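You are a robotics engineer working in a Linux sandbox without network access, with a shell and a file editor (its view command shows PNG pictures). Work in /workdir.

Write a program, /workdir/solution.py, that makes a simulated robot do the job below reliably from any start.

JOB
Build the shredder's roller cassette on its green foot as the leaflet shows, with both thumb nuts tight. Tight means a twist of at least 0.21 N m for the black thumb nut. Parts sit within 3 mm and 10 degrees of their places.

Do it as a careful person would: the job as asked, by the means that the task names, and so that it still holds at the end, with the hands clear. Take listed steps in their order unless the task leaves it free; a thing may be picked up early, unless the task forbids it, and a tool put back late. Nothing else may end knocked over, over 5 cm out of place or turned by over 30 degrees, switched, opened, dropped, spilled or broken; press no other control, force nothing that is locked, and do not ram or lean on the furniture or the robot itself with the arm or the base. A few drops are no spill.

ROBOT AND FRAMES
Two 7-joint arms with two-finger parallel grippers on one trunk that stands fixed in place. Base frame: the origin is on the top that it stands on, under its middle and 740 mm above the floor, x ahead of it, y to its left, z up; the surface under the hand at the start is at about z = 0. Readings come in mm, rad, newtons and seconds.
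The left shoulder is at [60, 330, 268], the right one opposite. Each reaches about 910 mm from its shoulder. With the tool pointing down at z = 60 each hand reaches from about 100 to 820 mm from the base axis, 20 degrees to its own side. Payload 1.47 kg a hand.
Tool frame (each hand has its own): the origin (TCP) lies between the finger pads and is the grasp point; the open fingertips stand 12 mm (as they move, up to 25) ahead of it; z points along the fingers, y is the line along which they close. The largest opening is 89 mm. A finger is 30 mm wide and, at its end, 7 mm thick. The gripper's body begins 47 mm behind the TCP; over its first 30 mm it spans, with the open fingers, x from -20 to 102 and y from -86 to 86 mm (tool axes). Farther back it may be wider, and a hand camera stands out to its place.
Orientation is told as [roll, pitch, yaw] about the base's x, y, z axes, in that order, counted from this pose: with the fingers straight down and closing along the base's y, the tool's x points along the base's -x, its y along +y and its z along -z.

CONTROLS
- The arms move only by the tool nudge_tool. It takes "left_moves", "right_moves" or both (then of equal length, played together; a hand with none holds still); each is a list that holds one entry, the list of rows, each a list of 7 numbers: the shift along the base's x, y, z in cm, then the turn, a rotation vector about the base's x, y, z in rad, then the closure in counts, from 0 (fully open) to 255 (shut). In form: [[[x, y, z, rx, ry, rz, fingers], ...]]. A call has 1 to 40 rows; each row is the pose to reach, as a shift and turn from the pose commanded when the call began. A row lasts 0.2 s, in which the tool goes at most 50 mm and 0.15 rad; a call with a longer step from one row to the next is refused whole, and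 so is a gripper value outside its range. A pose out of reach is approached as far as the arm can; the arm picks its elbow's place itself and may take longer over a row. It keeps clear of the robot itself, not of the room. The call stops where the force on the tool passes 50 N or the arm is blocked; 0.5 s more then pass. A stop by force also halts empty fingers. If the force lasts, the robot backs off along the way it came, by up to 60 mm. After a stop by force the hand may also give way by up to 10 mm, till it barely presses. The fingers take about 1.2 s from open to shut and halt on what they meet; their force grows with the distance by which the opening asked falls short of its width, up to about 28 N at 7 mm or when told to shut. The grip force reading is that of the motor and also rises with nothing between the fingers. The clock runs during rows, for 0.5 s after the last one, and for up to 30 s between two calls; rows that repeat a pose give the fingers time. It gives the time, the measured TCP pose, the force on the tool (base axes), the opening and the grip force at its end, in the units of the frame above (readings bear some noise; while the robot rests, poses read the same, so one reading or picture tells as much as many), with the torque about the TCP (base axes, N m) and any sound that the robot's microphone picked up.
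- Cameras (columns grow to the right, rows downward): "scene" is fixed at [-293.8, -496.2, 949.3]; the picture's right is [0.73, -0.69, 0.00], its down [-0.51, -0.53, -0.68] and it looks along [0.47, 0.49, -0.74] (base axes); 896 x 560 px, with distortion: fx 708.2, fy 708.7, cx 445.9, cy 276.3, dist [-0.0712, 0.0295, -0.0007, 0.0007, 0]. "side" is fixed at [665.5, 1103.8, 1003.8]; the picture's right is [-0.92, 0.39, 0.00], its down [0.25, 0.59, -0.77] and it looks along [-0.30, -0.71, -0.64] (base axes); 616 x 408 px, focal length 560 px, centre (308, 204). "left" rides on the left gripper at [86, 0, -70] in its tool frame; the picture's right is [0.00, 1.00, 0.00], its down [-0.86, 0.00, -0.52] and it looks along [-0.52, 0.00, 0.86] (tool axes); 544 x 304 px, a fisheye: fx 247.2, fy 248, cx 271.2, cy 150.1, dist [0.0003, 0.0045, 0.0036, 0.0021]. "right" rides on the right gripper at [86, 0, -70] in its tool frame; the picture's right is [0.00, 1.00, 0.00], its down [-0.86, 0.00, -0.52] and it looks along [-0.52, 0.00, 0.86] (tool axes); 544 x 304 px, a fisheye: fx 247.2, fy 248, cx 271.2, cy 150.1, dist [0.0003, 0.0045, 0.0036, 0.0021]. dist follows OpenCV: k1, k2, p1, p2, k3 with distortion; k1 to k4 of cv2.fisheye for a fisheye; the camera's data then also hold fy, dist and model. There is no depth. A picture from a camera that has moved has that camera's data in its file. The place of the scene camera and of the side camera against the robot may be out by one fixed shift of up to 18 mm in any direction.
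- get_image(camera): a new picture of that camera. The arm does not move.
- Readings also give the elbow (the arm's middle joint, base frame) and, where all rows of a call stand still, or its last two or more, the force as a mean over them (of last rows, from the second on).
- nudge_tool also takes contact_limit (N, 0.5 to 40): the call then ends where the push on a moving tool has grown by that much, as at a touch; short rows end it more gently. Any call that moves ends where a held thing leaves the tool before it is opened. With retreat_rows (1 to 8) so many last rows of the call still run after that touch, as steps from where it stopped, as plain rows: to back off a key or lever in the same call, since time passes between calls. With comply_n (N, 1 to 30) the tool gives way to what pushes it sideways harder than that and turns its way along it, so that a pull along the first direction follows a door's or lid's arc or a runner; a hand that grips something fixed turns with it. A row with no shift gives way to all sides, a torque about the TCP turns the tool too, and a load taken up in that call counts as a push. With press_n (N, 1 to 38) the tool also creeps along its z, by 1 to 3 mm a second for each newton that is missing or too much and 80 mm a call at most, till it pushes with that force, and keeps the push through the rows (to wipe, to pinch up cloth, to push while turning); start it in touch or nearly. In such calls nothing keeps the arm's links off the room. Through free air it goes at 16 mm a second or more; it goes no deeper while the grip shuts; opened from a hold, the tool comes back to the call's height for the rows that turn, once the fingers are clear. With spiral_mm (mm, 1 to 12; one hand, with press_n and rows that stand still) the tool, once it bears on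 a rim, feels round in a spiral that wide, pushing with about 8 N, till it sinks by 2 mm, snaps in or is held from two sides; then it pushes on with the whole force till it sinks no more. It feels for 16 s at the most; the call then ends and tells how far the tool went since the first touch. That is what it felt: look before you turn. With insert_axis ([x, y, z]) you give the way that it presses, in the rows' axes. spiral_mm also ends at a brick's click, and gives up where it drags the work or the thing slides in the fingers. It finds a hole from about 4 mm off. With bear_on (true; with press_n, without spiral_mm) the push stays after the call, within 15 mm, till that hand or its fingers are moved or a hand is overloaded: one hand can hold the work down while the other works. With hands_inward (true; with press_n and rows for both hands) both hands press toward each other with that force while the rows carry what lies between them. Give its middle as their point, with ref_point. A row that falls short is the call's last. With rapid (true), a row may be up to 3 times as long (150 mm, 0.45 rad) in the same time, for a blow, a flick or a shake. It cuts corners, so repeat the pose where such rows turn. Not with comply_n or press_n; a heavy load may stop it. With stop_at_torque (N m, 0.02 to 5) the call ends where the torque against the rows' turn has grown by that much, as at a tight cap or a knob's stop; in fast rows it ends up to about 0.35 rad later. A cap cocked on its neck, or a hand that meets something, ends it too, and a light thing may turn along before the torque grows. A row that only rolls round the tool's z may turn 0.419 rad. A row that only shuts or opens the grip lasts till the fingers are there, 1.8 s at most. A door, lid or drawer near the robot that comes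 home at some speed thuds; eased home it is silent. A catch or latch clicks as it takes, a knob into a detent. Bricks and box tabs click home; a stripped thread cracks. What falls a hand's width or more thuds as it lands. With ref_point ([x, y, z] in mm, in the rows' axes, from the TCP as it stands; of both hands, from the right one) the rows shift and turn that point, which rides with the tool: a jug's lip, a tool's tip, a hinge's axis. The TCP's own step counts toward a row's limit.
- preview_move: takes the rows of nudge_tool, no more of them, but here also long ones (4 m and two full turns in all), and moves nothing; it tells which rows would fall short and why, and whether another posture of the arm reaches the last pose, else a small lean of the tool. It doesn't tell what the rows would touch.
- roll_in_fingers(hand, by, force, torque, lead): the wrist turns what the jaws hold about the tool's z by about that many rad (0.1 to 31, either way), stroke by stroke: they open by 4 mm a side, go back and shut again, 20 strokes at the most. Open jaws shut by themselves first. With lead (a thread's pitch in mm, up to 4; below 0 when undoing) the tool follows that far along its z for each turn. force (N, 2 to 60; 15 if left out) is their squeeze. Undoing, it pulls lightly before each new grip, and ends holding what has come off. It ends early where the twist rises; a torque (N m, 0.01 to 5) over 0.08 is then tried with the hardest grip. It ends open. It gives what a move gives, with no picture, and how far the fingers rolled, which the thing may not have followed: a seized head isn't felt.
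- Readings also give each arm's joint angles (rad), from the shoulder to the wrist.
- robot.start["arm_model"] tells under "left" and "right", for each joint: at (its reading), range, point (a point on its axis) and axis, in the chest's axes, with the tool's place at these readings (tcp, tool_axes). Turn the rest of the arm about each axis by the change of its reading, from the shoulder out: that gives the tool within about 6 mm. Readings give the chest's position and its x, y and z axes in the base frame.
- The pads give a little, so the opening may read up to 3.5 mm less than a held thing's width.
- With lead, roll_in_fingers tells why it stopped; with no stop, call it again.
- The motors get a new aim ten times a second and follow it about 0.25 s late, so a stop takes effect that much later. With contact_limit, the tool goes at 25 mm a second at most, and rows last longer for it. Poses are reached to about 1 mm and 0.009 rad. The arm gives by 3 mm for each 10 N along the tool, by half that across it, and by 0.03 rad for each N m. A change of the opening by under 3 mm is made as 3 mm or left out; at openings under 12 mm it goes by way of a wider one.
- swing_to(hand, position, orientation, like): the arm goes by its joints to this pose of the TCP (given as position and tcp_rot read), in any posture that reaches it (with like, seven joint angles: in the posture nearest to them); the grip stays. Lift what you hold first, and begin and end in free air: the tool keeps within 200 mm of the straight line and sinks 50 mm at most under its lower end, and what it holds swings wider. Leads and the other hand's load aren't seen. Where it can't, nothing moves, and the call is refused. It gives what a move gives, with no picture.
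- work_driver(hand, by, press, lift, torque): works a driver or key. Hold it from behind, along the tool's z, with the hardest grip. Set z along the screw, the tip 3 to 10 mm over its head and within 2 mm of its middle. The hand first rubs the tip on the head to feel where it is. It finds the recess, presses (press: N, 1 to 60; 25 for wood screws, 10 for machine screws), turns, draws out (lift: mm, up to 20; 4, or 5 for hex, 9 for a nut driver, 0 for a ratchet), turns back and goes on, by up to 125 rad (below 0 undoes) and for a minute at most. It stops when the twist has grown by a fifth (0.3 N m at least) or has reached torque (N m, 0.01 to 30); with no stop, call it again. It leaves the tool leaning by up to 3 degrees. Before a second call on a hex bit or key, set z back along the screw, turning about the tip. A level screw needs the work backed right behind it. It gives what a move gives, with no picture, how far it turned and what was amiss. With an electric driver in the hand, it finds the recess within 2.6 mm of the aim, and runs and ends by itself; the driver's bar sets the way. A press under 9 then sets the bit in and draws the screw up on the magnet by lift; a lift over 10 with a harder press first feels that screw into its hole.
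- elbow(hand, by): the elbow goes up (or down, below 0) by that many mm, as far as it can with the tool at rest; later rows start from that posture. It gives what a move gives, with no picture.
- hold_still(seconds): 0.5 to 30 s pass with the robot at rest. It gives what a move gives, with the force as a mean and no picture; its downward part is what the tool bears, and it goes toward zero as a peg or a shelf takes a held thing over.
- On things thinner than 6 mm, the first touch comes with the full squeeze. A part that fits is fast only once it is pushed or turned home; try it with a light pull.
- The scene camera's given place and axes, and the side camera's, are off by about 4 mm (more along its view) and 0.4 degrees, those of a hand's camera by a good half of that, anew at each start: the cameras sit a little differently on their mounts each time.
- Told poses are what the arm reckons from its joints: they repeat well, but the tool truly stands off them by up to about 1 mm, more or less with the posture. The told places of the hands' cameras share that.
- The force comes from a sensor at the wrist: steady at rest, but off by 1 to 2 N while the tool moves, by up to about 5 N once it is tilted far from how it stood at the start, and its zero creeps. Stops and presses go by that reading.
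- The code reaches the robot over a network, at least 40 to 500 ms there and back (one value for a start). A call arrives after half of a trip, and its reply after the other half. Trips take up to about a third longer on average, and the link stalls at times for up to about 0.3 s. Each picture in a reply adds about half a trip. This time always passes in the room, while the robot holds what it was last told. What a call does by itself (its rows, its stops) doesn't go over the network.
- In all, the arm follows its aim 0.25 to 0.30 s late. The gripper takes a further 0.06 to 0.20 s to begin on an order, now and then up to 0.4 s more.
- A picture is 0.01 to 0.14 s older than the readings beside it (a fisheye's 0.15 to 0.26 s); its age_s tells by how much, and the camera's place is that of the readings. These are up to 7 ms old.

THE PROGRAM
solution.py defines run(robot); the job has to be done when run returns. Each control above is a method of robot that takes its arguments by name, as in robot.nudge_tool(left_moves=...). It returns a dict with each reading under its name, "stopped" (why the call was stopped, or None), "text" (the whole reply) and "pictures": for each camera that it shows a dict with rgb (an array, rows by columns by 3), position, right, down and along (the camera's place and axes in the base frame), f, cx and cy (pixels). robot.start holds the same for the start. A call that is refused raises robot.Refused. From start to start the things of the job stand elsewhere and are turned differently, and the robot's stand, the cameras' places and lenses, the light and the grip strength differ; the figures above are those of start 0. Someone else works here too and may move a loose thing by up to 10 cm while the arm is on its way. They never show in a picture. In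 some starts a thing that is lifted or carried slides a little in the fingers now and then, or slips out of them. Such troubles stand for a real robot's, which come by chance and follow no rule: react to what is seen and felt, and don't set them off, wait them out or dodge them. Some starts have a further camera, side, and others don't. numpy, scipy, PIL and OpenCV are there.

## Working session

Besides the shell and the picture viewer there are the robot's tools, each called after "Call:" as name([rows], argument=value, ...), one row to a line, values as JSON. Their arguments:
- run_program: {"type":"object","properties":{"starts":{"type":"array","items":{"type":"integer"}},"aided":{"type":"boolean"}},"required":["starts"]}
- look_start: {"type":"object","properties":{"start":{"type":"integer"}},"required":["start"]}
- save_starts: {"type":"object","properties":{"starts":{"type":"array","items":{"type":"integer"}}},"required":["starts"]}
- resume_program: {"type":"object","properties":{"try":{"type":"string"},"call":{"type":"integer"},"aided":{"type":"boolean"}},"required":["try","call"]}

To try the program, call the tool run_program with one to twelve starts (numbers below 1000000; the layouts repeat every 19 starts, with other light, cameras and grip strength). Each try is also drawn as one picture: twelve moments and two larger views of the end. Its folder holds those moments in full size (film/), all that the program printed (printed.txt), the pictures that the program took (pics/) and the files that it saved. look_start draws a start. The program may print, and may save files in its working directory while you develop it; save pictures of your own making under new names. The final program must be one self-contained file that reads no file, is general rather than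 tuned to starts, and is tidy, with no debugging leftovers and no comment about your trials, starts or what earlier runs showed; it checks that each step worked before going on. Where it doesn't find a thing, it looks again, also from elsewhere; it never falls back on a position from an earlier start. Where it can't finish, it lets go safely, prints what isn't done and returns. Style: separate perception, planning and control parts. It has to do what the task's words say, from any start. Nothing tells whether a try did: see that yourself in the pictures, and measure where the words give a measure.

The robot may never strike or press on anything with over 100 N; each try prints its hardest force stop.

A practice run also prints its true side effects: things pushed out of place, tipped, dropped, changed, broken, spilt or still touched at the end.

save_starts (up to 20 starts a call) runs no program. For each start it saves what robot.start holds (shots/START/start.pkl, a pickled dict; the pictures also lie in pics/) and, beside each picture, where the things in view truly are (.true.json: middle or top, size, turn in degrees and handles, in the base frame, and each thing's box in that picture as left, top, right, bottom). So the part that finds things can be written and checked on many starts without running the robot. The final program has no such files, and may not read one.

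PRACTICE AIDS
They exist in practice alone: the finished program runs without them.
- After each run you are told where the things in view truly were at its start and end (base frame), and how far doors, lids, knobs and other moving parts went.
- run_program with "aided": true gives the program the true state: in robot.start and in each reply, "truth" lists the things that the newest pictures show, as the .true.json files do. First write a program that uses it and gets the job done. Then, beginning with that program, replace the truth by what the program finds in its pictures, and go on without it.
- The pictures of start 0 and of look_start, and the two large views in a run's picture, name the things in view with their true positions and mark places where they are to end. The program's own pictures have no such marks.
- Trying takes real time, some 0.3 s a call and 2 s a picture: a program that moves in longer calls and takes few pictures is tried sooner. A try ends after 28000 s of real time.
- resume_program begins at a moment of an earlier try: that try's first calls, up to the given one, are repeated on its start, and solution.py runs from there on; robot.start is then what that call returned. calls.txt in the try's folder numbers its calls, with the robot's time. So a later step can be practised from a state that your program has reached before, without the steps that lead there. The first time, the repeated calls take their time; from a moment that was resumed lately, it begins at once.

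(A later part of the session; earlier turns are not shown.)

```bash
cd /workdir && cat src/4_plan.py src/5_control.py
```

```text
# ================================================================== PLANNING

@cache
def hand_points(opening):
    """Points on those faces of the gripper that can meet something below or beside it."""
    points = []
    for corners, half in finger_outline(opening):
        for y, z, _ in border(np.array(corners), 0, lambda side: np.arange(0, 1, 9 / np.linalg.norm(side)))[:, :3]:
            points += [(x, side * y, z) for x in (-half, 0, half) for side in (1, -1)]
    for back, front, half, behind in HAND_BLOCKS:
        face = ground_grid((0, -1), (1.01, 1.01), 0.25)[:, ::2].reshape(-1, 3)
        points += [(back + x * (front - back), y * half, -z) for x, y, _ in face for z in (behind, behind + 50)]
    return np.array(points)


class Load:
    """A part in a hand, and where it sits against that hand."""

    def __init__(self, kind, pose, place):
        self.kind, self.tilt = kind, pose.tilt
        self.ahead, self.aside = heading(pose.yaw + np.array([0, np.pi / 2])) @ (place[:2] - pose[:2])
        self.rise, self.turn = place[2] - pose.z, place[3] - pose.yaw
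        self.shape = to_tool(np.vstack(blocks_of(kind, place)), pose)

    def carry_at(self, tilt):
        """From now on the part is to be carried with the hand at another tilt."""
        points = from_tool(self.shape, Pose(0, 0, 0, 0, tilt))
        self.tilt, self.ahead, self.rise = tilt, points[:, 0].mean(), points[:, 2].min()

    def place(self, poses):
        """The part's place with the hand at one pose, or at many."""
        x, y, z, yaw, _ = np.transpose(poses)
        shift = self.ahead * heading(yaw) + self.aside * heading(yaw + np.pi / 2)
        return np.transpose([x + shift[..., 0], y + shift[..., 1], z + self.rise, yaw + self.turn, 0 * z, 0 * z])


class Room:
    """The free space as it is known now. Whatever has not been seen through counts as solid."""

    AHEAD = heading(deg(np.arange(-60, 61, 4)))
    AMPLE = 60

    def __init__(self, bench, without=None):
        self.origin = bench.grid[0, 0, :2]
        free = [cv2.morphologyEx(level, cv2.MORPH_CLOSE, disc(3)) for level in bench.clear]
        self.free = (np.dstack([cv2.distanceTransform(level, cv2.DIST_L2, 5) for level in free]) - 2) * bench.CELL
        self.tops = np.array([*bench.LEVELS[1:], TALL])
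        _, labels, stats, _ = cv2.connectedComponentsWithStats(bench.clear[0])
        top = bench.grid[labels == 1 + stats[1:, cv2.CC_STAT_AREA].argmax()][::5, :2]
        self.walls = (top @ self.AHEAD.T).max(0)
        self.bodies = STAND + bench.foot_bodies() + [
            body_of(part.kind, part.place) for part in bench.loose + bench.built if part is not without]

    def gaps(self, points):
        """How far each point is from anything that stands on or behind the bench."""
        ground, z = points[..., :2], points[..., 2]
        cells = np.clip(np.rint((ground - self.origin) / Bench.CELL), 0, np.subtract(self.free.shape[:2], 1))
        unknown = np.maximum(self.free[cells[..., 0].astype(int), cells[..., 1].astype(int)], z[..., None] - self.tops)
        gaps = np.minimum(unknown.min(-1), (self.walls - ground @ self.AHEAD.T).min(-1)).clip(max=self.AMPLE)
        low, high = ground.reshape(-1, 2).min(0), ground.reshape(-1, 2).max(0)
        for body in self.bodies:
            if apart(body, np.clip(body[:2], low, high)) < sum(body[3:6]) + self.AMPLE:
                gaps = np.minimum(gaps, np.maximum(box_distance(ground, body) - body.rounding, z - body.top))
        return gaps

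    def clearance(self, poses, shape):
        """The least gap that a shape in the tool frame leaves at these poses."""
        return self.gaps(np.array([from_tool(shape, pose) for pose in poses])).min()

    def bareness(self, kind, places):
        """How wide the bare bench is around what lies under a part at each of these places."""
        flat = places * (1, 1, 0, 1, 0, 0)
        return self.gaps(np.concatenate([outline_of(kind, flat)[:, ::3], flat[:, None, :3]], 1)).min(1)

    def fall_risk(self, load, way):
        """How badly it could end if the load slipped out: worse over other things, and from high up."""
        places = load.place(way)
        height = places[:, 2]
        return np.sum(np.exp(-self.bareness(load.kind, places).clip(0) / (6 + height / 8)) + height / 1000 + 0.03)


def keeps_apart(way, other):
    """Whether a hand on this way stays well away from the other arm, or at least comes no nearer."""
    gaps = [np.linalg.norm(from_tool(HAND_BALLS, pose)[:, None] - other.balls, axis=2).min() for pose in way]
    return min(gaps) > min(ARMS_APART, gaps[0] - 3)


# ------------------------------------------------------------------ ways

def polar(base, point):
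    x, y = np.subtract(point[:2], base)
    return np.arctan2(y, x), np.hypot(x, y)


def eased(length):
    """Shares of a way of this many full steps, with a soft start and a soft end."""
    count = int(np.ceil(length)) + 2
    speeds = np.minimum(np.minimum(np.arange(1, count + 1), np.arange(count, 0, -1)), 3)
    return (np.cumsum(speeds) / speeds.sum())[:, None]


def line(start, goal, turn_step=TURN_STEP):
    change = np.subtract(goal, start)
    length = max(np.linalg.norm(change[:3]) / STEP, np.linalg.norm(change[3:]) / turn_step)
    return start + change * eased(length) if length > 0.02 else np.array([goal])


def arc(base, start, goal, bulge=0):
    """The way from one pose to another around the arm's own base, swinging that far outward."""
    first, last = (np.array([*polar(base, pose), *pose[2:]]) for pose in (start, goal))
    change = last - first
    length = np.linalg.norm([change[0] * (max(first[1], last[1]) + max(bulge, 0)),
                             abs(change[1]) + 3 * abs(bulge), change[2]])
    shares = eased(max(length / STEP, np.linalg.norm(change[3:]) / TURN_STEP))
    steps = first + change * shares
    return np.c_[base + (steps[:, 1:2] + bulge * np.sin(np.pi * shares)) * heading(steps[:, 0]), steps[:, 2:]]


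def backed(pose, distance):
    return Pose(*from_tool(np.array([0, 0, -distance]), pose), *pose[3:])


def raised(pose, z):
    """The pose drawn back along the fingers, or more steeply, until the TCP is at least that high."""
    rise = max(0, z - pose.z)
    return backed(pose, min(rise / np.cos(pose.tilt), 65 / max(abs(np.sin(pose.tilt)), 0.01)))._replace(z=pose.z + rise)


def lifted(arm):
    """The pose in which the load is off what it lay on, and above the loose parts."""
    return raised(arm.pose, max(OVER_PARTS - arm.load.rise, arm.pose.z + 15))


def route(room, arm, goal):
    """The way to a pose: back along the fingers, across as low as is free, and down again."""
    start = arm.pose
    ends = [raised(pose, CARRY_Z) for pose in (start, goal)]
    for height in (CARRY_Z, 240, TALL + 45):
        first, last = (pose._replace(z=max(pose.z, height)) for pose in ends)
        across = arc(arm.base, first, last)
        if room.clearance(across, arm.shape) > 12:
            break
    legs = [(start, ends[0]), (ends[0], first), None, (last, ends[1]), (ends[1], goal)]
    return np.vstack([line(*leg) if leg else across for leg in legs if not leg or apart(*leg, 3) > 2])


def bare_spots(room, arm, yaw_at):
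    """Poses with the load just above bare bench, at the yaw given for each bearing; and how bare it is there."""
    spots = [arm.wound(Pose(*arm.base + radius * heading(bearing), OVER_PARTS - arm.load.rise, yaw_at(bearing),
                            arm.load.tilt))
             for bearing, radius in product(deg(np.arange(-100, 101, 5)), range(260, 640, 25))]
    return [(spot, bare) for spot, bare in zip(spots, room.bareness(arm.load.kind, arm.load.place(spots)))
            if bare > 10 and arm.strain(spot) < np.inf]


def hauls(room, arm, endings):
    """Ways for the load through one of the endings; first those that keep it low and over bare bench.

    An ending is a cost, a spot and the way on from that spot.
    """
    start = lifted(arm)
    endings = sorted(endings, key=lambda ending: ending[0] + apart(ending[1], start) / 150)[:30]
    options = []
    for (cost, spot, onward), bulge in product(endings, (0, -45, 45, -90, 90)):
        across = arc(arm.base, start, spot, bulge)
        if max(arm.strain(Pose(*pose)) for pose in across[::3]) < arm.strain(start) + 3:
            options.append((cost + room.fall_risk(arm.load, across), across, onward))
    margin = min(6, room.clearance([start], arm.shape) - 1)
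    low = (np.vstack([line(arm.pose, start), across, onward])
           for _, across, onward in sorted(options, key=lambda option: option[0])[:60]
           if room.clearance([*across, *onward[:-3]], arm.shape) > margin)
    goals = (Pose(*onward[-1]) for _, _, onward in endings)
    high = (route(room, arm, goal) for goal in goals if room.clearance([goal], arm.shape) > 6)
    return chain(islice(low, 8), islice(high, 8))


def ways_to_pins(room, arm, goal):
    """Ways for a load to a pose over the pins: low up to the foot, then up and across."""
    endings = []
    for spot, _ in bare_spots(room, arm, lambda bearing: goal.yaw) + [(lifted(arm), 0)]:
        if apart(spot, goal) < 240:
            above = spot._replace(z=goal.z)
            onward = np.vstack([line(spot, above), line(above, goal)])
            endings.append((room.fall_risk(arm.load, onward), spot, onward))
    return hauls(room, arm, endings)


def ways_to_bench(room, arm):
    """Ways for a load to a spot in the open, where an upright hand can take it again."""
    endings, start = [], lifted(arm)
    for turn in (0, -1.5, 1.5):
        twist = start.yaw - polar(arm.base, start)[0] + turn
        for spot, bare in bare_spots(room, arm, partial(np.add, twist)):
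            above = spot._replace(z=max(spot.z, start.z))
            cost = (room.AMPLE - bare) / 12 + arm.strain(spot._replace(tilt=0)) + arm.strain(spot) + abs(turn)
            endings.append((cost + max(0, 330 - apart(arm.base, spot)) / 40, above, line(above, spot)))
    return hauls(room, arm, endings)


# ------------------------------------------------------------------ grasps and seats

# A grasp: the hand's pose, the opening with which it comes down, and the tilt at which it has to
# put the part on the bench again; None if it holds the part squarely and can seat it.
Grasp = namedtuple("Grasp", "arm pose opening down_at cost")


def grasp_pose(kind, place, yaw, tilt=0, offset=0):
    """The pose with the part that far along the tool's x and the fingers' lower corner just clear."""
    tips = Pose(*place[:2] + offset * heading(yaw), place[2] + kind.waist + 1.5 + 15 * abs(np.sin(tilt)), yaw, tilt)
    return backed(tips, fingertip(kind.width))


def flat_choices(arm, part):
    """Costs, poses and tilts for putting down, for gripping a part that lies flat."""
    kind, tilts = part.kind, (-0.22, 0.22, -0.44, 0.44)
    if kind.length:
        turns, ways = deg([90, 270]), list(product((0, *tilts), range(-80, 81, 10)))
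    else:
        turns = deg(np.arange(0, 360, 20 if kind is GEAR else 15))
        ways = [(0, 0), (0, -8), (0, 8)] + [(tilt, -8 * np.sign(tilt)) for tilt in tilts]
    for turn, (tilt, offset) in product(turns, ways):
        pose = arm.wound(grasp_pose(kind, part.place, part.place[3] + turn, tilt, offset))
        if not tilt and (abs(offset) < 65 if kind.length else not offset):
            yield abs(offset) / 20 + abs(pose.yaw - arm.seat_yaw) / 3, pose, None
        else:
            yield abs(offset) / 20 + 4 * abs(tilt) + 6, pose, tilt


def righting_choices(arm, part):
    """The same for a part that leans, is tipped over or lies on something: tilting the hand rights it."""
    kind, turn = part.kind, turn_of(part.place)
    along = turn[:2, 1 if kind.length else 2]
    floor = blocks_of(kind, part.place)[..., 2].min()
    yaws = [yaw for yaw in polar((0, 0), along)[0] + deg(np.arange(0, 360, 15))
            if abs(along @ heading(yaw + np.pi / 2)) < 0.16]
    slides = range(-75, 76, 25) if kind.length else [0]
    for yaw, tilt, slide, shift, depth in product(yaws, np.arange(-0.6, 0.9, 0.2), slides, range(-8, 9, 4), (6, 2)):
        middle = part.place[:3] + turn @ (0, slide, (kind.waist + kind.height) / 2)
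        tips = Pose(*middle[:2] + shift * heading(yaw), max(middle[2] - depth, floor + 1.5 + 15 * abs(np.sin(tilt))), yaw, tilt)
        aside, _, ahead = to_tool(middle, tips)
        if abs(aside) < 11 and ahead < 1.5:
            pitch = wrap(np.arctan2(turn[:2, 2] @ heading(yaw), turn[2, 2]), np.pi * (1 + bool(kind.waist)))
            down_at = np.clip(tilt - pitch, *TILT_RANGE)
            cost = 12 * abs(pitch + down_at - tilt) + abs(tilt) + abs(down_at) + (abs(aside) + 2 * ahead + abs(slide)) / 10
            yield cost, arm.wound(backed(tips, fingertip(kind.width))), down_at


def best_grasp(room, arm, part, like=None):
    """The best way for this arm to take a part without touching anything else, or None."""
    choices = [(cost + arm.strain(pose) + (3 * abs(pose.yaw - like.yaw) + 10 * abs(pose.tilt - like.tilt) if like else 0),
                pose, down_at) for cost, pose, down_at in (flat_choices if part.flat else righting_choices)(arm, part)]
    found = []
    for cost, pose, down_at in sorted(choices, key=lambda choice: choice[0]):
        if cost + 1 > min([grasp.cost for grasp in found], default=80):
            break
        for spare in (16, 9, 5):
            opening = round(part.kind.width + spare)
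            clearance = room.clearance([pose, backed(pose, 70)][:1 + bool(pose.tilt)], hand_points(opening))
            if clearance > 1.5:
                found.append(Grasp(arm, pose, opening, down_at, cost + 12 / clearance + 16 / spare))
                break
    return min(found, key=lambda grasp: grasp.cost, default=None)


def pose_over(arm, seat, z):
    """The upright pose that holds the load in line with its seat, its underside at this height."""
    load, place, yaw = arm.load, seat_place(arm.foot, seat), arm.seat_yaw
    if load.kind.hexagon or load.kind.length:
        yaw += wrap(place[3] - load.turn - yaw, np.pi if load.kind.length else np.pi / 3)
    return Pose(*np.array([*place[:2], z]) - load.place(Pose(0, 0, 0, yaw, 0))[:3], yaw, 0)


def leaning_poses(arm, tips, outward, lean, opening):
    """The two poses with the fingertips at a point and the hand leaning in a direction."""
    return [arm.wound(backed(Pose(*tips, *way), fingertip(opening)))
            for way in ((outward, lean), (outward + np.pi, -lean))]


def pressing_poses(arm, seat, place):
    """Poses that push the high end of a jammed bar level: astride its post, and leaning away from the pins."""
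    outward = arm.foot[3] + np.copysign(np.pi / 2, heading(arm.foot[3]) @ place[4:])
    top = max(place[2] - 8, seat.z - 2) + seat.kind.height
    tips = [*arm.foot[:2] + (POST_Y - 10) * heading(outward), top + 8.5]
    return leaning_poses(arm, tips, outward, 0.6, ASTRIDE)


def rubbing_poses(arm, seat, place):
    """Poses that rest the fingertips on the rim of a round part, from either side of the row of pins."""
    reach, top = max(25, seat.kind.width / 2 + 6), place[2] + seat.kind.height - 4
    return [pose for outward in arm.foot[3] + np.array([0, np.pi])
            for pose in leaning_poses(arm, [*place[:2] + reach * heading(outward), top], outward, 0.3, 0)]


# ================================================================== CONTROL

class Mishap(Exception):
    """A step did not work out; the job looks anew and tries again."""


class Link:
    """The robot, together with its newest readings."""

    def __init__(self, robot):
        self.robot = robot
        self.reading = robot.start

    def call(self, control, **arguments):
        """Moves the robot and tells why it stopped early, if it did."""
        try:
            self.reading = getattr(self.robot, control)(**arguments)
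        except self.robot.Refused as refusal:
            raise Mishap(f"the robot refused a move ({refusal})") from refusal
        return self.reading["stopped"]


class Arm:
    """One arm with its gripper and its hand camera."""

    def __init__(self, link, side):
        self.link, self.side = link, side
        self.sign = 1 if side == "left" else -1
        self.base = np.array(BASES[side])
        self.opening = FULL_OPENING
        self.mount = np.zeros(6)
        self.wood = None
        self.foot = None
        self.load = None
        self.parked = False
        self.failed_grasps = []

    def read(self, name):
        return np.array(self.link.reading[f"{self.side}_{name}"], float)

    @property
    def pose(self):
        """The measured pose, with the yaw counted on through full turns as the wrist has them."""
        position, (_, tilt, yaw) = self.read("position"), self.read("tcp_rot")
        wrist = self.middle_yaw(position) + self.sign * self.read("joint angles")[[4, 6]].sum()
        return Pose(*position, wrist + wrap(yaw - wrist), tilt)

    @property
    def shape(self):
        """Points on the hand and its load, in the tool frame."""
        points = hand_points(round(max(self.opening, self.read("opening").item())))
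        return np.vstack([points, self.load.shape]) if self.load else points

    @property
    def balls(self):
        """The middles of balls that cover the whole arm."""
        hand, elbow = from_tool(HAND_BALLS, self.pose), self.read("elbow")
        return np.vstack([hand, np.linspace([*self.base, SHOULDER_Z], elbow, 6), np.linspace(elbow, hand[-1], 7)])

    @property
    def seat_yaw(self):
        """The yaw at which the fingers close across the row of pins."""
        return self.wound(Pose(*self.foot[:3], self.foot[3] + self.sign * np.pi / 2, 0)).yaw

    @property
    def underside(self):
        return self.pose.z + self.load.rise

    def middle_yaw(self, point):
        """The yaw over this point with the wrist in the middle of its range."""
        return polar(self.base, point)[0] + self.sign * np.pi

    def wound(self, pose):
        """The same pose with its yaw counted within the wrist's range."""
        middle = self.middle_yaw(pose)
        return pose._replace(yaw=middle + wrap(pose.yaw - middle))

    def lookout(self, bearing, radius, z, tilt):
        """A pose around the arm's base with the camera on the outer side."""
        return Pose(*self.base + radius * heading(bearing), z, bearing + self.sign * np.pi, tilt)

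    def strain(self, pose):
        """How awkward a pose is for this arm; infinite where it is out of reach. A straight wrist may flip."""
        wrist = backed(pose, WRIST_LENGTH)
        twist, radius = abs(pose.yaw - self.middle_yaw(pose)), apart(self.base, wrist)
        if twist > deg(155) or not 215 < radius < 690:
            return np.inf
        crowding = max(0, 330 - apart(self.base * (1, -1), pose)) / 10
        stretch = max(0, 240 - radius) / 20 + max(0, radius - 560) / 30
        forearm_slant = radius / 1200 + wrist.z / 340 - 0.63
        straightening = 25 * max(0, 0.2 + pose.tilt * np.cos(twist) - forearm_slant)
        failures = sum(2 + np.cos(pose.yaw - old.yaw) for old in self.failed_grasps
                       if apart(pose, old) < 20 and abs(pose.tilt - old.tilt) < 0.1)
        return (twist / 2) ** 4 / 2 + crowding + stretch + straightening + 2 * failures

    def picture(self, data):
        picture = Picture(data).remounted(self.mount)
        picture.hide_hand(self.pose, self.read("opening"))
        if self.wood is None:
            self.wood = picture.wood_tone()
        picture.sort_colours(self.wood)
        return picture

    def look(self):
        return self.picture(self.link.robot.get_image(camera=self.side)["pictures"][self.side])

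    def rows(self, poses, origin=None):
        """The rows that lead through these poses, from the measured pose or from a given one."""
        poses = np.array(poses)
        position, turn = self.read("position"), Rotation.from_euler("xyz", self.read("tcp_rot"))
        if origin is not None:
            position, turn = origin[:3], Rotation.from_euler("yz", origin[[4, 3]])
        turns = (Rotation.from_euler("yz", poses[:, [4, 3]]) * turn.inv()).as_rotvec()
        for before, after in zip(turns, turns[1:]):
            if before @ after < 0 and np.linalg.norm(before) > 2:
                after *= 1 - 2 * np.pi / np.linalg.norm(after)
        return self.with_fingers(np.c_[(poses[:, :3] - position) / 10, turns])

    def with_fingers(self, moves):
        closure = np.clip((FULL_OPENING - self.opening) / 0.349, 0, 255)
        return {f"{self.side}_moves": [[[*map(float, move), float(closure)] for move in moves]]}

    def can_follow(self, poses):
        sparse = np.array(poses)[::-(len(poses) // 20 + 1)][::-1]
        return "would fall short" not in self.link.robot.preview_move(**self.rows(sparse))["text"]

    def follow(self, poses, **guards):
        """Goes through the poses and tells why it stopped early, if it did."""
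        self.parked = False
        for first in range(0, len(poses), 40):
            rows = self.rows(poses[first:first + 40], poses[first - 1] if first else None)
            stopped = self.link.call("nudge_tool", **rows, **guards)
            if stopped:
                return stopped
        return None

    def travel(self, poses):
        """Goes through free air, and makes sure of having arrived."""
        stopped = self.follow(np.vstack([poses, poses[-1:]]))
        if stopped or apart(self.pose, poses[-1], 3) > 6 or abs(wrap(self.pose.yaw - poses[-1][3])) > 0.1:
            raise Mishap(f"the {self.side} hand did not get where it was sent ({stopped})")

    def unflip(self):
        """Swings a wrist that has flipped over back into its usual posture, high above the foot."""
        if abs(self.read("joint angles")[4]) > 2 and self.foot is not None:
            self.follow(line(self.pose, raised(self.pose, TALL)))
            bearing = polar(self.base, self.foot)[0]
            goal = self.lookout(bearing, 330, 400, 0.1)
            note("  UNFLIP", np.array(self.pose), self.read("joint angles"))  #D
            if self.pose.z > POST_TOP + 100:
                self.link.call("swing_to", hand=self.side, position=[*map(float, goal[:3])],
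                               orientation=[0, goal.tilt, float(wrap(goal.yaw))],
                               like=[-self.sign * float(bearing), *USUAL_JOINTS])

    def settle(self, goal):
        """Closes in on a pose near by until the readings agree with it."""
        for _ in range(4):
            if apart(self.pose, goal) < 0.6 and abs(self.pose.z - goal.z) < 1 and abs(self.pose.yaw - goal.yaw) < 0.012:
                return
            self.travel(line(self.pose, goal) if apart(self.pose, goal, 3) > 8 or abs(self.pose.yaw - goal.yaw) > 0.1
                        else np.array([goal]))

    def feel_to(self, goal, limit=TOUCH, slow_at=()):
        """Goes straight to a pose, slowest near the given heights; tells whether something stopped it."""
        start, length, gone = self.pose, apart(self.pose, goal, 3), [0]
        while gone[-1] < length:
            z = start.z + (goal.z - start.z) * gone[-1] / length
            gone.append(min(length, gone[-1] + (1.5 if any(-5 < z - level < 6 for level in slow_at) else 4)))
        poses = start + np.outer(gone[1:] + [length], np.subtract(goal, start) / max(length, 1e-6))
        stopped = self.follow(poses, contact_limit=limit)
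        if stopped and self.load and not self.holds(self.load.kind):
            raise Mishap(f"the {self.load.kind.name} left the fingers")
        return stopped is not None

    def fingers(self, opening):
        self.opening = opening
        self.link.call("nudge_tool", **self.with_fingers([np.zeros(6)]))

    def holds(self, kind):
        return abs(self.read("opening") - kind.width + 1) < 4

    def let_go(self, spare):
        self.load = None
        self.fingers(min(FULL_OPENING, self.read("opening") + spare))

    def feel_for_hole(self):
        """Lets the load, which bears on its pin, feel round in a spiral until it sinks."""
        self.link.call("nudge_tool", **self.with_fingers([np.zeros(6)] * 2), press_n=5, spiral_mm=4)
        note("  spiral", self.underside, self.read("contact_force"))  #D

    def rub(self, direction):
        """Wipes the fingertips lightly to and fro over what they touch."""
        shifts = 0.35 * np.sin(np.linspace(0, 2.5 * np.pi, 21)[1:])
        self.link.call("nudge_tool", **self.with_fingers([(*shift * direction, 0, 0, 0, 0) for shift in shifts]), press_n=4)
        note("  rubbed", np.array(self.pose), self.read("contact_force"))  #D

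    def twist(self, angle, step, **guards):
        """Turns the hand clockwise about the upright; tells whether the torque stopped it."""
        angles = np.linspace(0, angle, int(np.ceil(abs(angle) / step)) + 1)[1:]
        stopped = self.link.call("nudge_tool", **self.with_fingers([(0, 0, 0, 0, 0, -turn) for turn in angles]), **guards)
        if stopped and "torque" not in stopped:
            raise Mishap(stopped)
        return stopped is not None
```

```bash
cd /workdir && cat src/6_job.py
```

```text
# ================================================================== THE JOB

class Job:
    """Looks over the bench, then brings one part after the other to its seat."""

    def __init__(self, robot):
        self.link = Link(robot)
        self.arms = [Arm(self.link, side) for side in BASES]
        self.active = self.arms[0]
        self.bench = Bench()
        scene = Picture(robot.start["pictures"]["scene"])
        scene.sort_colours(scene.wood_tone())
        self.bench.note_wood(scene, doubt=30)
        for arm in self.arms:
            self.bench.note_wood(arm.picture(robot.start["pictures"][arm.side]))

    # ---------------------------------------------------------------- getting about

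    def other(self, arm):
        return self.arms[arm is self.arms[0]]

    def can_go(self, arm, way):
        return keeps_apart(way, self.other(arm)) and arm.can_follow(way)

    def go(self, arm, goal):
        way = route(Room(self.bench), arm, goal)
        if not keeps_apart(way, self.other(arm)):
            raise Mishap(f"the other arm is in the way of the {arm.side} hand")
        arm.travel(way)

    def try_going(self, arm, goal, margin=30):
        """Goes to a pose high above the bench unless that is out of reach or near a wall; tells which."""
        room = Room(self.bench)
        way = route(room, arm, goal)
        high = way[way[:, 2] > goal.z - 15]
        if room.clearance(high[len(high) // 3:], arm.shape) < margin or not self.can_go(arm, way):
            return False
        arm.travel(way)
        return True

    def carry(self, arm, ways):
        """Follows the first of these ways that the arm can."""
        for way in ways:
            if self.can_go(arm, way):
                note("  carry", len(way), way[len(way) // 3, 2])  #D
                return arm.travel(way)
        raise Mishap(f"there is no way for the {arm.load.kind.name}")

    def park(self, arm):
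        """Moves a hand as far to its own side as the room allows."""
        for bearing, radius in product(deg(np.arange(55, -45, -12)), (380, 290)):
            arm.parked = arm.parked or self.try_going(arm, arm.lookout(arm.sign * bearing, radius, 400, 0.1))
        note("  parked", arm.side, arm.parked, np.array(arm.pose[:2]))  #D

    def hand_over_to(self, arm):
        """Makes this arm the one at work, with the other one out of its way."""
        self.active.unflip()
        if not self.other(arm).parked:
            self.active = self.other(arm)
            self.park(self.active)
        self.active = arm

    # ---------------------------------------------------------------- looking

    def look(self, arm):
        picture = arm.look()
        self.bench.note_wood(picture)
        self.bench.note_parts(picture)
        return picture

    def survey(self, arm, radius):
        """Pictures of the bench from around this arm's base, outward first and then inward."""
        for bearing, tilt in [*product((-20, 15, 50), [0.65]), *product((50, 15, -20, -55), [0.1]), (-55, 0.65)]:
            self.hand_over_to(arm)
            if self.try_going(arm, arm.lookout(arm.sign * deg(bearing), radius, 345, tilt)):
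                yield self.look(arm)

    def nearest_arm(self, spot):
        """The arm that gets to a spot most easily, with the other one out of its way."""
        arm = min(self.arms, key=lambda arm: abs(apart(arm.base, spot) - 380) - 100 * (arm is self.active))
        self.hand_over_to(arm)
        return arm

    def look_around(self, spot):
        """Pictures that look down on a spot from both sides of it."""
        arm = self.nearest_arm(spot)
        bearing, radius = polar(arm.base, spot)
        for side in (-0.15, 0.15):
            for z, nearer in product((260, 345), (0, 70, 140)):
                if self.try_going(arm, arm.lookout(bearing + side, np.clip(radius, 290, 560) - nearer, z, 0.1)):
                    yield self.look(arm)
                    break

    def circle(self, spot):
        """Close pictures of a spot with the wrist at several yaws."""
        arm = self.nearest_arm(spot)
        bearing, radius = polar(arm.base, spot)
        above = arm.base + np.clip(radius, 220, 660) * heading(bearing)
        return [arm.look() for twist in deg([60, 130, 200, 270])
                if self.try_going(arm, Pose(*above, CARRY_Z + 10, bearing + arm.sign * twist, 0), margin=10)]

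    def examine(self, kind, spots):
        """Looks closely at one spot after the other until one shows a stray part; tells whether one did."""
        for spot in spots[:4]:
            pictures = self.circle(spot)
            if len(pictures) > 1 and self.bench.note_stray(pictures, kind, spot):
                note("  STRAY", kind.name, self.bench.loose[-1].place)  #D
                return True
        return False

    def track_down(self, kind, spot):
        """Finds a part that was missed, lost or let go near a spot, however it lies now."""
        spots = self.bench.suspects(list(self.look_around(spot)), kind)
        spots += [self.bench.foot] if apart(spot, self.bench.foot) < 220 else []
        self.examine(kind, sorted(spots, key=lambda near: apart(near, spot) + 150 * (near is self.bench.foot)))

    def gauge(self, arm):
        """Measures the foot, and this hand's camera against it, with the wrist at several yaws."""
        foot, pictures = self.bench.foot, []
        for twist in (200, 130, 60, 270):
            self.go(arm, Pose(*foot[:2], CARRY_Z + 10, polar(arm.base, foot)[0] + arm.sign * deg(twist), 0))
            pictures.append(arm.look())
        arm.foot, arm.mount, agreement = calibrate(pictures, foot)
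        note("gauge", arm.side, arm.foot[:2], np.degrees(arm.foot[3]), arm.mount, agreement)  #D
        if agreement < 0.5:
            raise Mishap("the foot could not be measured")
        self.bench.note_foot(arm.foot)
        for picture in pictures:
            self.bench.note_wood(picture.remounted(arm.mount))
            self.bench.note_parts(picture.remounted(arm.mount))

    def get_to_know(self):
        feet = []
        for arm in self.arms:
            for radius in (400, 320, 480):
                feet += [foot for foot in map(find_foot, self.survey(arm, radius)) if foot is not None]
                if feet:
                    break
            else:
                raise Mishap("the foot was not found")
            if self.bench.foot is None:
                self.bench.note_foot(min(feet, key=lambda foot: sum(apart(foot, other) for other in feet)))
            self.gauge(arm)
        for part in self.bench.loose:
            part.certain = part.sightings > 1
        note("KNOWN", [(p.kind.name, *p.place[:2].round().astype(int).tolist(), p.sightings) for p in self.bench.loose])  #D

    def search_for(self, kind):
        """Looks over the bench again, each time from other places, until one more such part shows."""
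        if self.examine(kind, [part.place for part in self.bench.parts(kind, certain=False) if part.sightings > 1]):
            return
        for radius, arm in product((380, 290, 490), (self.active, self.other(self.active))):
            if self.examine(kind, self.bench.suspects(list(self.survey(arm, radius)), kind)):
                return
        self.examine(kind, [self.bench.foot])

    # ---------------------------------------------------------------- taking a part

    def best_choice(self, kind):
        """A part of this kind and a grasp for it that its arm can really get to, or None. Strays come first."""
        rooms = [(part, Room(self.bench, without=part)) for part in self.bench.parts(kind)]
        for _ in range(12):
            failed = [pose for arm in self.arms for pose in arm.failed_grasps]
            options = [(grasp.cost + 1.5 * (arm is not self.active)
                        + (40 if part.flat else 20 * sum(apart(pose, part.place) < 40 for pose in failed)), part, grasp)
                       for (part, room), arm in product(rooms, self.arms) if (grasp := best_grasp(room, arm, part))]
            if not options:
                break
            _, part, grasp = min(options, key=lambda option: option[0])
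            self.hand_over_to(grasp.arm)
            if self.can_go(grasp.arm, [*route(Room(self.bench), grasp.arm, backed(grasp.pose, HOVER)), grasp.pose]):
                return part, grasp
            grasp.arm.failed_grasps.append(grasp.pose)
            note("  unreachable", grasp.arm.side, np.array(grasp.pose))  #D
        return None

    def choose(self, kind):
        """The best choice; failing that, after a search; and last, feeling into unseen ground like the leaflet."""
        choice = self.best_choice(kind)
        if choice is None:
            self.search_for(kind)
            choice = self.best_choice(kind)
        if choice is None:
            for part in self.bench.parts(kind):
                self.bench.note_low(kind, part.place, 70)
            choice = self.best_choice(kind)
        if choice is None:
            raise Mishap(f"no {kind.name} is in sight and in reach")
        return choice

    def close_in(self, part, grasp):
        """Goes above a part and measures it there; gives the part and the grasp as they are now."""
        arm, kind = grasp.arm, part.kind
        arm.opening = grasp.opening
        for _ in range(3):
            self.go(arm, backed(grasp.pose, HOVER))
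            if not part.flat:
                return part, grasp
            picture = self.look(arm)
            seen = [near for near in self.bench.parts(kind) if near.flat and apart(near.place, part.place) < 14]
            place = fit_on_bench(picture, kind, seen[0].place)[0] if seen else None
            if place is None:
                raise Mishap(f"the {kind.name} is no longer where it was")
            part, aimed = seen[0], grasp.pose
            part.place = place
            grasp = best_grasp(Room(self.bench, without=part), arm, part, like=aimed)
            if grasp is None:
                raise Mishap(f"there is no room around the {kind.name}")
            note("  closer", place, np.array(grasp.pose), grasp.opening, grasp.cost)  #D
            if apart(grasp.pose, aimed) < 12 and abs(grasp.pose.yaw - aimed.yaw) < 0.4:
                return part, grasp
        raise Mishap(f"the {kind.name} could not be measured")

    def grip(self, grasp, kind, place):
        """Comes down on a part and grips it."""
        arm = grasp.arm
        arm.opening = grasp.opening
        arm.travel(line(arm.pose, backed(grasp.pose, 35)))
        arm.settle(backed(grasp.pose, 35))
        arm.feel_to(grasp.pose)
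        if arm.pose.z > grasp.pose.z + 2.5:
            raise Mishap(f"the fingers did not get down to the {kind.name}")
        arm.fingers(kind.width - 10)
        note("  grip", arm.read("opening"), arm.read("gripper_force"), np.subtract(arm.pose, grasp.pose))  #D
        if not arm.holds(kind):
            raise Mishap(f"the fingers missed the {kind.name}")
        arm.load = Load(kind, arm.pose, place)
        arm.load.aside = 0

    def set_down(self, arm):
        """Puts the load on a free stretch of the bench, and gives the part as it should lie there."""
        self.carry(arm, ways_to_bench(Room(self.bench), arm))
        arm.feel_to(arm.pose._replace(z=-arm.load.rise - 3), 4)
        part = Part(arm.load.kind, arm.load.place(arm.pose) * (1, 1, 0, 1, 0, 0), 300, 2)
        self.bench.loose.append(part)
        arm.let_go(12)
        arm.travel(line(arm.pose, backed(arm.pose, 35)))
        return part

    def take(self, kind):
        """Gets a part of this kind squarely into a hand, by way of a free spot if it lies awkwardly."""
        for _ in range(6):
            part, grasp = self.choose(kind)
            try:
                part, grasp = self.close_in(part, grasp)
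                self.grip(grasp, kind, part.place)
            except Mishap:
                grasp.arm.failed_grasps.append(grasp.pose)
                self.bench.doubt(kind, part.place)
                raise
            self.bench.loose.remove(part)
            if grasp.down_at is None:
                return grasp.arm
            if part.flat:
                self.set_down(grasp.arm).certain = True
            else:
                note("  righting", np.array(grasp.pose), grasp.down_at, grasp.cost)  #D
                grasp.arm.load.carry_at(grasp.down_at)
                self.track_down(kind, self.set_down(grasp.arm).place)
        raise Mishap(f"the {kind.name} could not be taken squarely")

    # ---------------------------------------------------------------- seating a part

    def measure_load(self, arm):
        """Measures where the load sits in the fingers; gives the height of its underside."""
        kind, pose = arm.load.kind, arm.pose
        place = fit_in_hand(arm.look(), kind, arm.load.place(pose), pose.yaw) if arm.holds(kind) else None
        if place is None:
            raise Mishap(f"the {kind.name} is no longer in the hand as it was")
        arm.load = Load(kind, pose, place)
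        return place[2]

    def thread_on(self, arm, seat):
        """Carries the load to its pins and threads it on."""
        top = POST_TOP if seat.kind.length or seat.kind is NUT else SHAFT_TOP
        self.carry(arm, ways_to_pins(Room(self.bench), arm, pose_over(arm, seat, POST_TOP + 12)))
        for _ in range(3):
            self.measure_load(arm)
            arm.settle(pose_over(arm, seat, POST_TOP + 5))
            if not arm.feel_to(pose_over(arm, seat, top - 9), TOUCH / 2, slow_at=[top - arm.load.rise]):
                return
            note("  at top", arm.underside)  #D
            if arm.underside > top - 5:
                arm.feel_for_hole()
            if arm.underside < top - 16 or arm.underside < top - 4 and self.measure_load(arm) < top - 4:
                return
            arm.travel(line(arm.pose, pose_over(arm, seat, POST_TOP + 12)))
        raise Mishap(f"the {seat.kind.name} does not go onto its pins")

    def lead_down(self, arm, seat):
        """Takes the load down its pins as far as the hand can go. The cover would jam if let go early."""
        goal = arm.pose._replace(z=max(seat.z + 1 - arm.load.rise, LOWEST_OVER_PINS))
        if arm.pose.z > goal.z and arm.feel_to(goal, slow_at=[HEXAGON_TOP - arm.load.rise]) and seat.kind is COVER:
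            arm.feel_for_hole()
        note("  lowered", arm.underside, np.subtract(arm.pose, goal))  #D

    def inspect(self, arm, seat):
        """Looks for a part in this seat or above it, and gives its place. A bar is viewed across the row."""
        yaw = arm.foot[3] + np.pi if seat.kind.length else arm.seat_yaw
        self.go(arm, arm.wound(Pose(*seat_place(arm.foot, seat)[:2], CARRY_Z + 10, yaw, 0)))
        return fit_on_pins(self.look(arm), arm.foot, seat)

    def grip_on_pins(self, arm, seat, place):
        pose = grasp_pose(seat.kind, place, arm.seat_yaw)
        self.grip(Grasp(arm, pose, round(seat.kind.width + 12), None, 0), seat.kind, place)

    def touch(self, poses_for, opening, limit):
        """Brings the fingertips of either hand down on the work at one of several poses; gives that arm."""
        room = Room(self.bench)
        options = [(arm.strain(pose) + 1.5 * (arm is not self.active), arm, pose) for arm in self.arms
                   for pose in poses_for(arm) if room.clearance([pose], hand_points(opening)) > 0]
        for _, arm, pose in sorted(options, key=lambda option: option[0]):
            self.hand_over_to(arm)
            above = pose._replace(z=pose.z + 28)
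            if self.can_go(arm, [*route(room, arm, above), pose]):
                arm.opening = opening
                self.go(arm, above)
                arm.settle(above)
                arm.feel_to(pose, limit)
                note("  touched", arm.side, np.array(pose), np.subtract(arm.pose, pose), arm.read("contact_force"))  #D
                return arm
        raise Mishap("the part that hangs on the pins cannot be reached")

    def help_down(self, seat, place, turn):
        """Helps a part that hangs above its seat.

        A bar has jammed askew and is pressed level. A round part is gripped and turned or felt into
        place; too far down for that, as a gear on its mate's teeth is, it is rubbed round in its play.
        """
        arm = self.active
        if seat.kind.length:
            arm = self.touch(partial(pressing_poses, seat=seat, place=place), ASTRIDE, 2 * TOUCH)
        elif grasp_pose(seat.kind, place, 0).z < LOWEST_OVER_PINS:
            arm = self.touch(partial(rubbing_poses, seat=seat, place=place), 0, TOUCH / 2)
            arm.rub(np.sign(turn) * heading(arm.pose.yaw + np.pi / 2))
        else:
            self.grip_on_pins(arm, seat, place)
            return arm.twist(turn, 0.05) if seat.kind.hexagon else arm.feel_for_hole()
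        arm.travel(line(arm.pose, arm.pose._replace(z=arm.pose.z + 20)))
        arm.travel(line(arm.pose, raised(arm.pose, CARRY_Z)))
        arm.opening = FULL_OPENING

    def work_down(self, seat):
        """Lets the load down, and helps it on for as long as it is seen to hang above its seat."""
        for turn in deg([7, -14, 21, -28, 35, -42, 50, -25]):
            arm = self.active
            if arm.load:
                self.lead_down(arm, seat)
                arm.let_go(8)
            place = self.inspect(arm, seat)
            if place is None:
                raise Mishap(f"the {seat.kind.name} is not on its pins")
            if place[2] < seat.z + SEATED:
                return
            note("HANGS", place[2] - seat.z)  #D
            self.help_down(seat, place, turn)
        raise Mishap(f"the {seat.kind.name} does not go down to its seat")

    def wind_back(self, arm, seat, angle):
        """Lets go of the nut, turns the wrist to this angle before the middle of its range and grips again."""
        stud = seat_place(arm.foot, seat)
        arm.let_go(10)
        goal = Pose(*stud[:2], max(arm.pose.z, seat.z + 4 + fingertip(NUT.width)), arm.middle_yaw(stud) + angle, 0)
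        arm.travel(line(arm.pose, arm.pose._replace(yaw=goal.yaw), turn_step=0.38))
        arm.settle(goal)
        unloaded = arm.read("torque")[2]
        arm.fingers(0)
        if not arm.holds(NUT):
            raise Mishap("the thumb nut left its stud")
        return unloaded

    def screw_down(self, arm, seat):
        """Runs the held nut down its stud, stroke by stroke, until it meets the end plate."""
        arm.fingers(0)
        for _ in range(16):
            home = arm.twist(arm.pose.yaw - arm.middle_yaw(arm.pose) + STROKE / 2, 0.2, press_n=3, stop_at_torque=0.1)
            note("  stroke", home, arm.pose.z)  #D
            if home:
                return
            self.wind_back(arm, seat, STROKE / 2)
        raise Mishap("the thumb nut does not run down")

    def tighten(self, arm, seat):
        """Turns the nut on slowly until the wrist feels the twist. It aims high, and lower if the pads slip."""
        for aim in TIGHT + np.array([0.09, 0.06, 0.04, 0.04, 0.03, 0.03, 0.02, 0.02, 0.01, 0.01]):
            unloaded = self.wind_back(arm, seat, 1)
            reached = arm.twist(1.9, 0.05, stop_at_torque=max(0.05, float(aim + unloaded - arm.read("torque")[2])))
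            note("  twist", aim, reached, unloaded, arm.read("gripper_force"))  #D
            if reached:
                break
        arm.let_go(10)
        place = self.inspect(arm, seat)
        if not reached or place is None or place[2] > seat.z + SEATED:
            raise Mishap("the thumb nut is not tight on the end plate")
        print(f"A thumb nut is tightened to {aim:.2f} N m.")

    # ---------------------------------------------------------------- the whole

    def come_clear(self, arm):
        """Lifts the hand clear. What it holds stays on the pins if it is on them, or else goes on the bench."""
        if arm.load and arm.holds(arm.load.kind):
            if not self.bench.is_taken(np.array(arm.pose)):
                self.set_down(arm)
            elif arm.underside > SHAFT_TOP - 2:
                arm.travel(line(arm.pose, raised(arm.pose, POST_TOP + 14 - arm.load.rise)))
                self.set_down(arm)
        arm.let_go(10)
        arm.travel(line(arm.pose, raised(arm.pose, CARRY_Z)))

    def take_stock(self, arm, seat):
        """After a mishap: looks at where it happened, and gives the place of a part on the seat's pins, if any."""
        spot = arm.pose
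        self.come_clear(arm)
        place = self.inspect(arm, seat) if apart(spot, arm.foot) < 150 else None
        if place is None:
            self.track_down(seat.kind, spot)
        return place

    def fill(self, seat):
        """Brings a part to this seat, again and again if need be, until it is seen to sit there."""
        for attempt in range(10):
            note("STEP", seat.kind.name, seat.y, seat.z, self.link.reading["time"])  #D
            try:
                place = self.take_stock(self.active, seat) if attempt else None
                if place is None:
                    self.thread_on(self.take(seat.kind), seat)
                elif seat.kind is NUT:
                    self.grip_on_pins(self.active, seat, place)
                if seat.kind is NUT:
                    self.screw_down(self.active, seat)
                    self.tighten(self.active, seat)
                else:
                    self.work_down(seat)
                self.bench.built.append(Part(seat.kind, seat_place(self.active.foot, seat)))
                return
            except Mishap as mishap:
                print(f"Trying again, as {mishap}.")
        raise Mishap(f"the {seat.kind.name} could not be seated")

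    def build(self):
        self.get_to_know()
        for seat in leaflet():
            self.fill(seat)

    def stand_down(self):
        """Leaves both hands empty and clear of the work."""
        for step in (self.come_clear, self.park):
            try:
                step(self.active)
            except Mishap as mishap:
                print(f"The {self.active.side} hand may not be clear, as {mishap}.")


def run(robot):
    job = Job(robot)
    try:
        job.build()
        print("The cassette is built and both thumb nuts are tight.")
    except Mishap as mishap:
        missing = [seat.kind.name for seat in leaflet()[len(job.bench.built):]]
        print(f"Not done, as {mishap}. Still to be fitted: {', '.join(missing)}.")
    job.stand_down()
```

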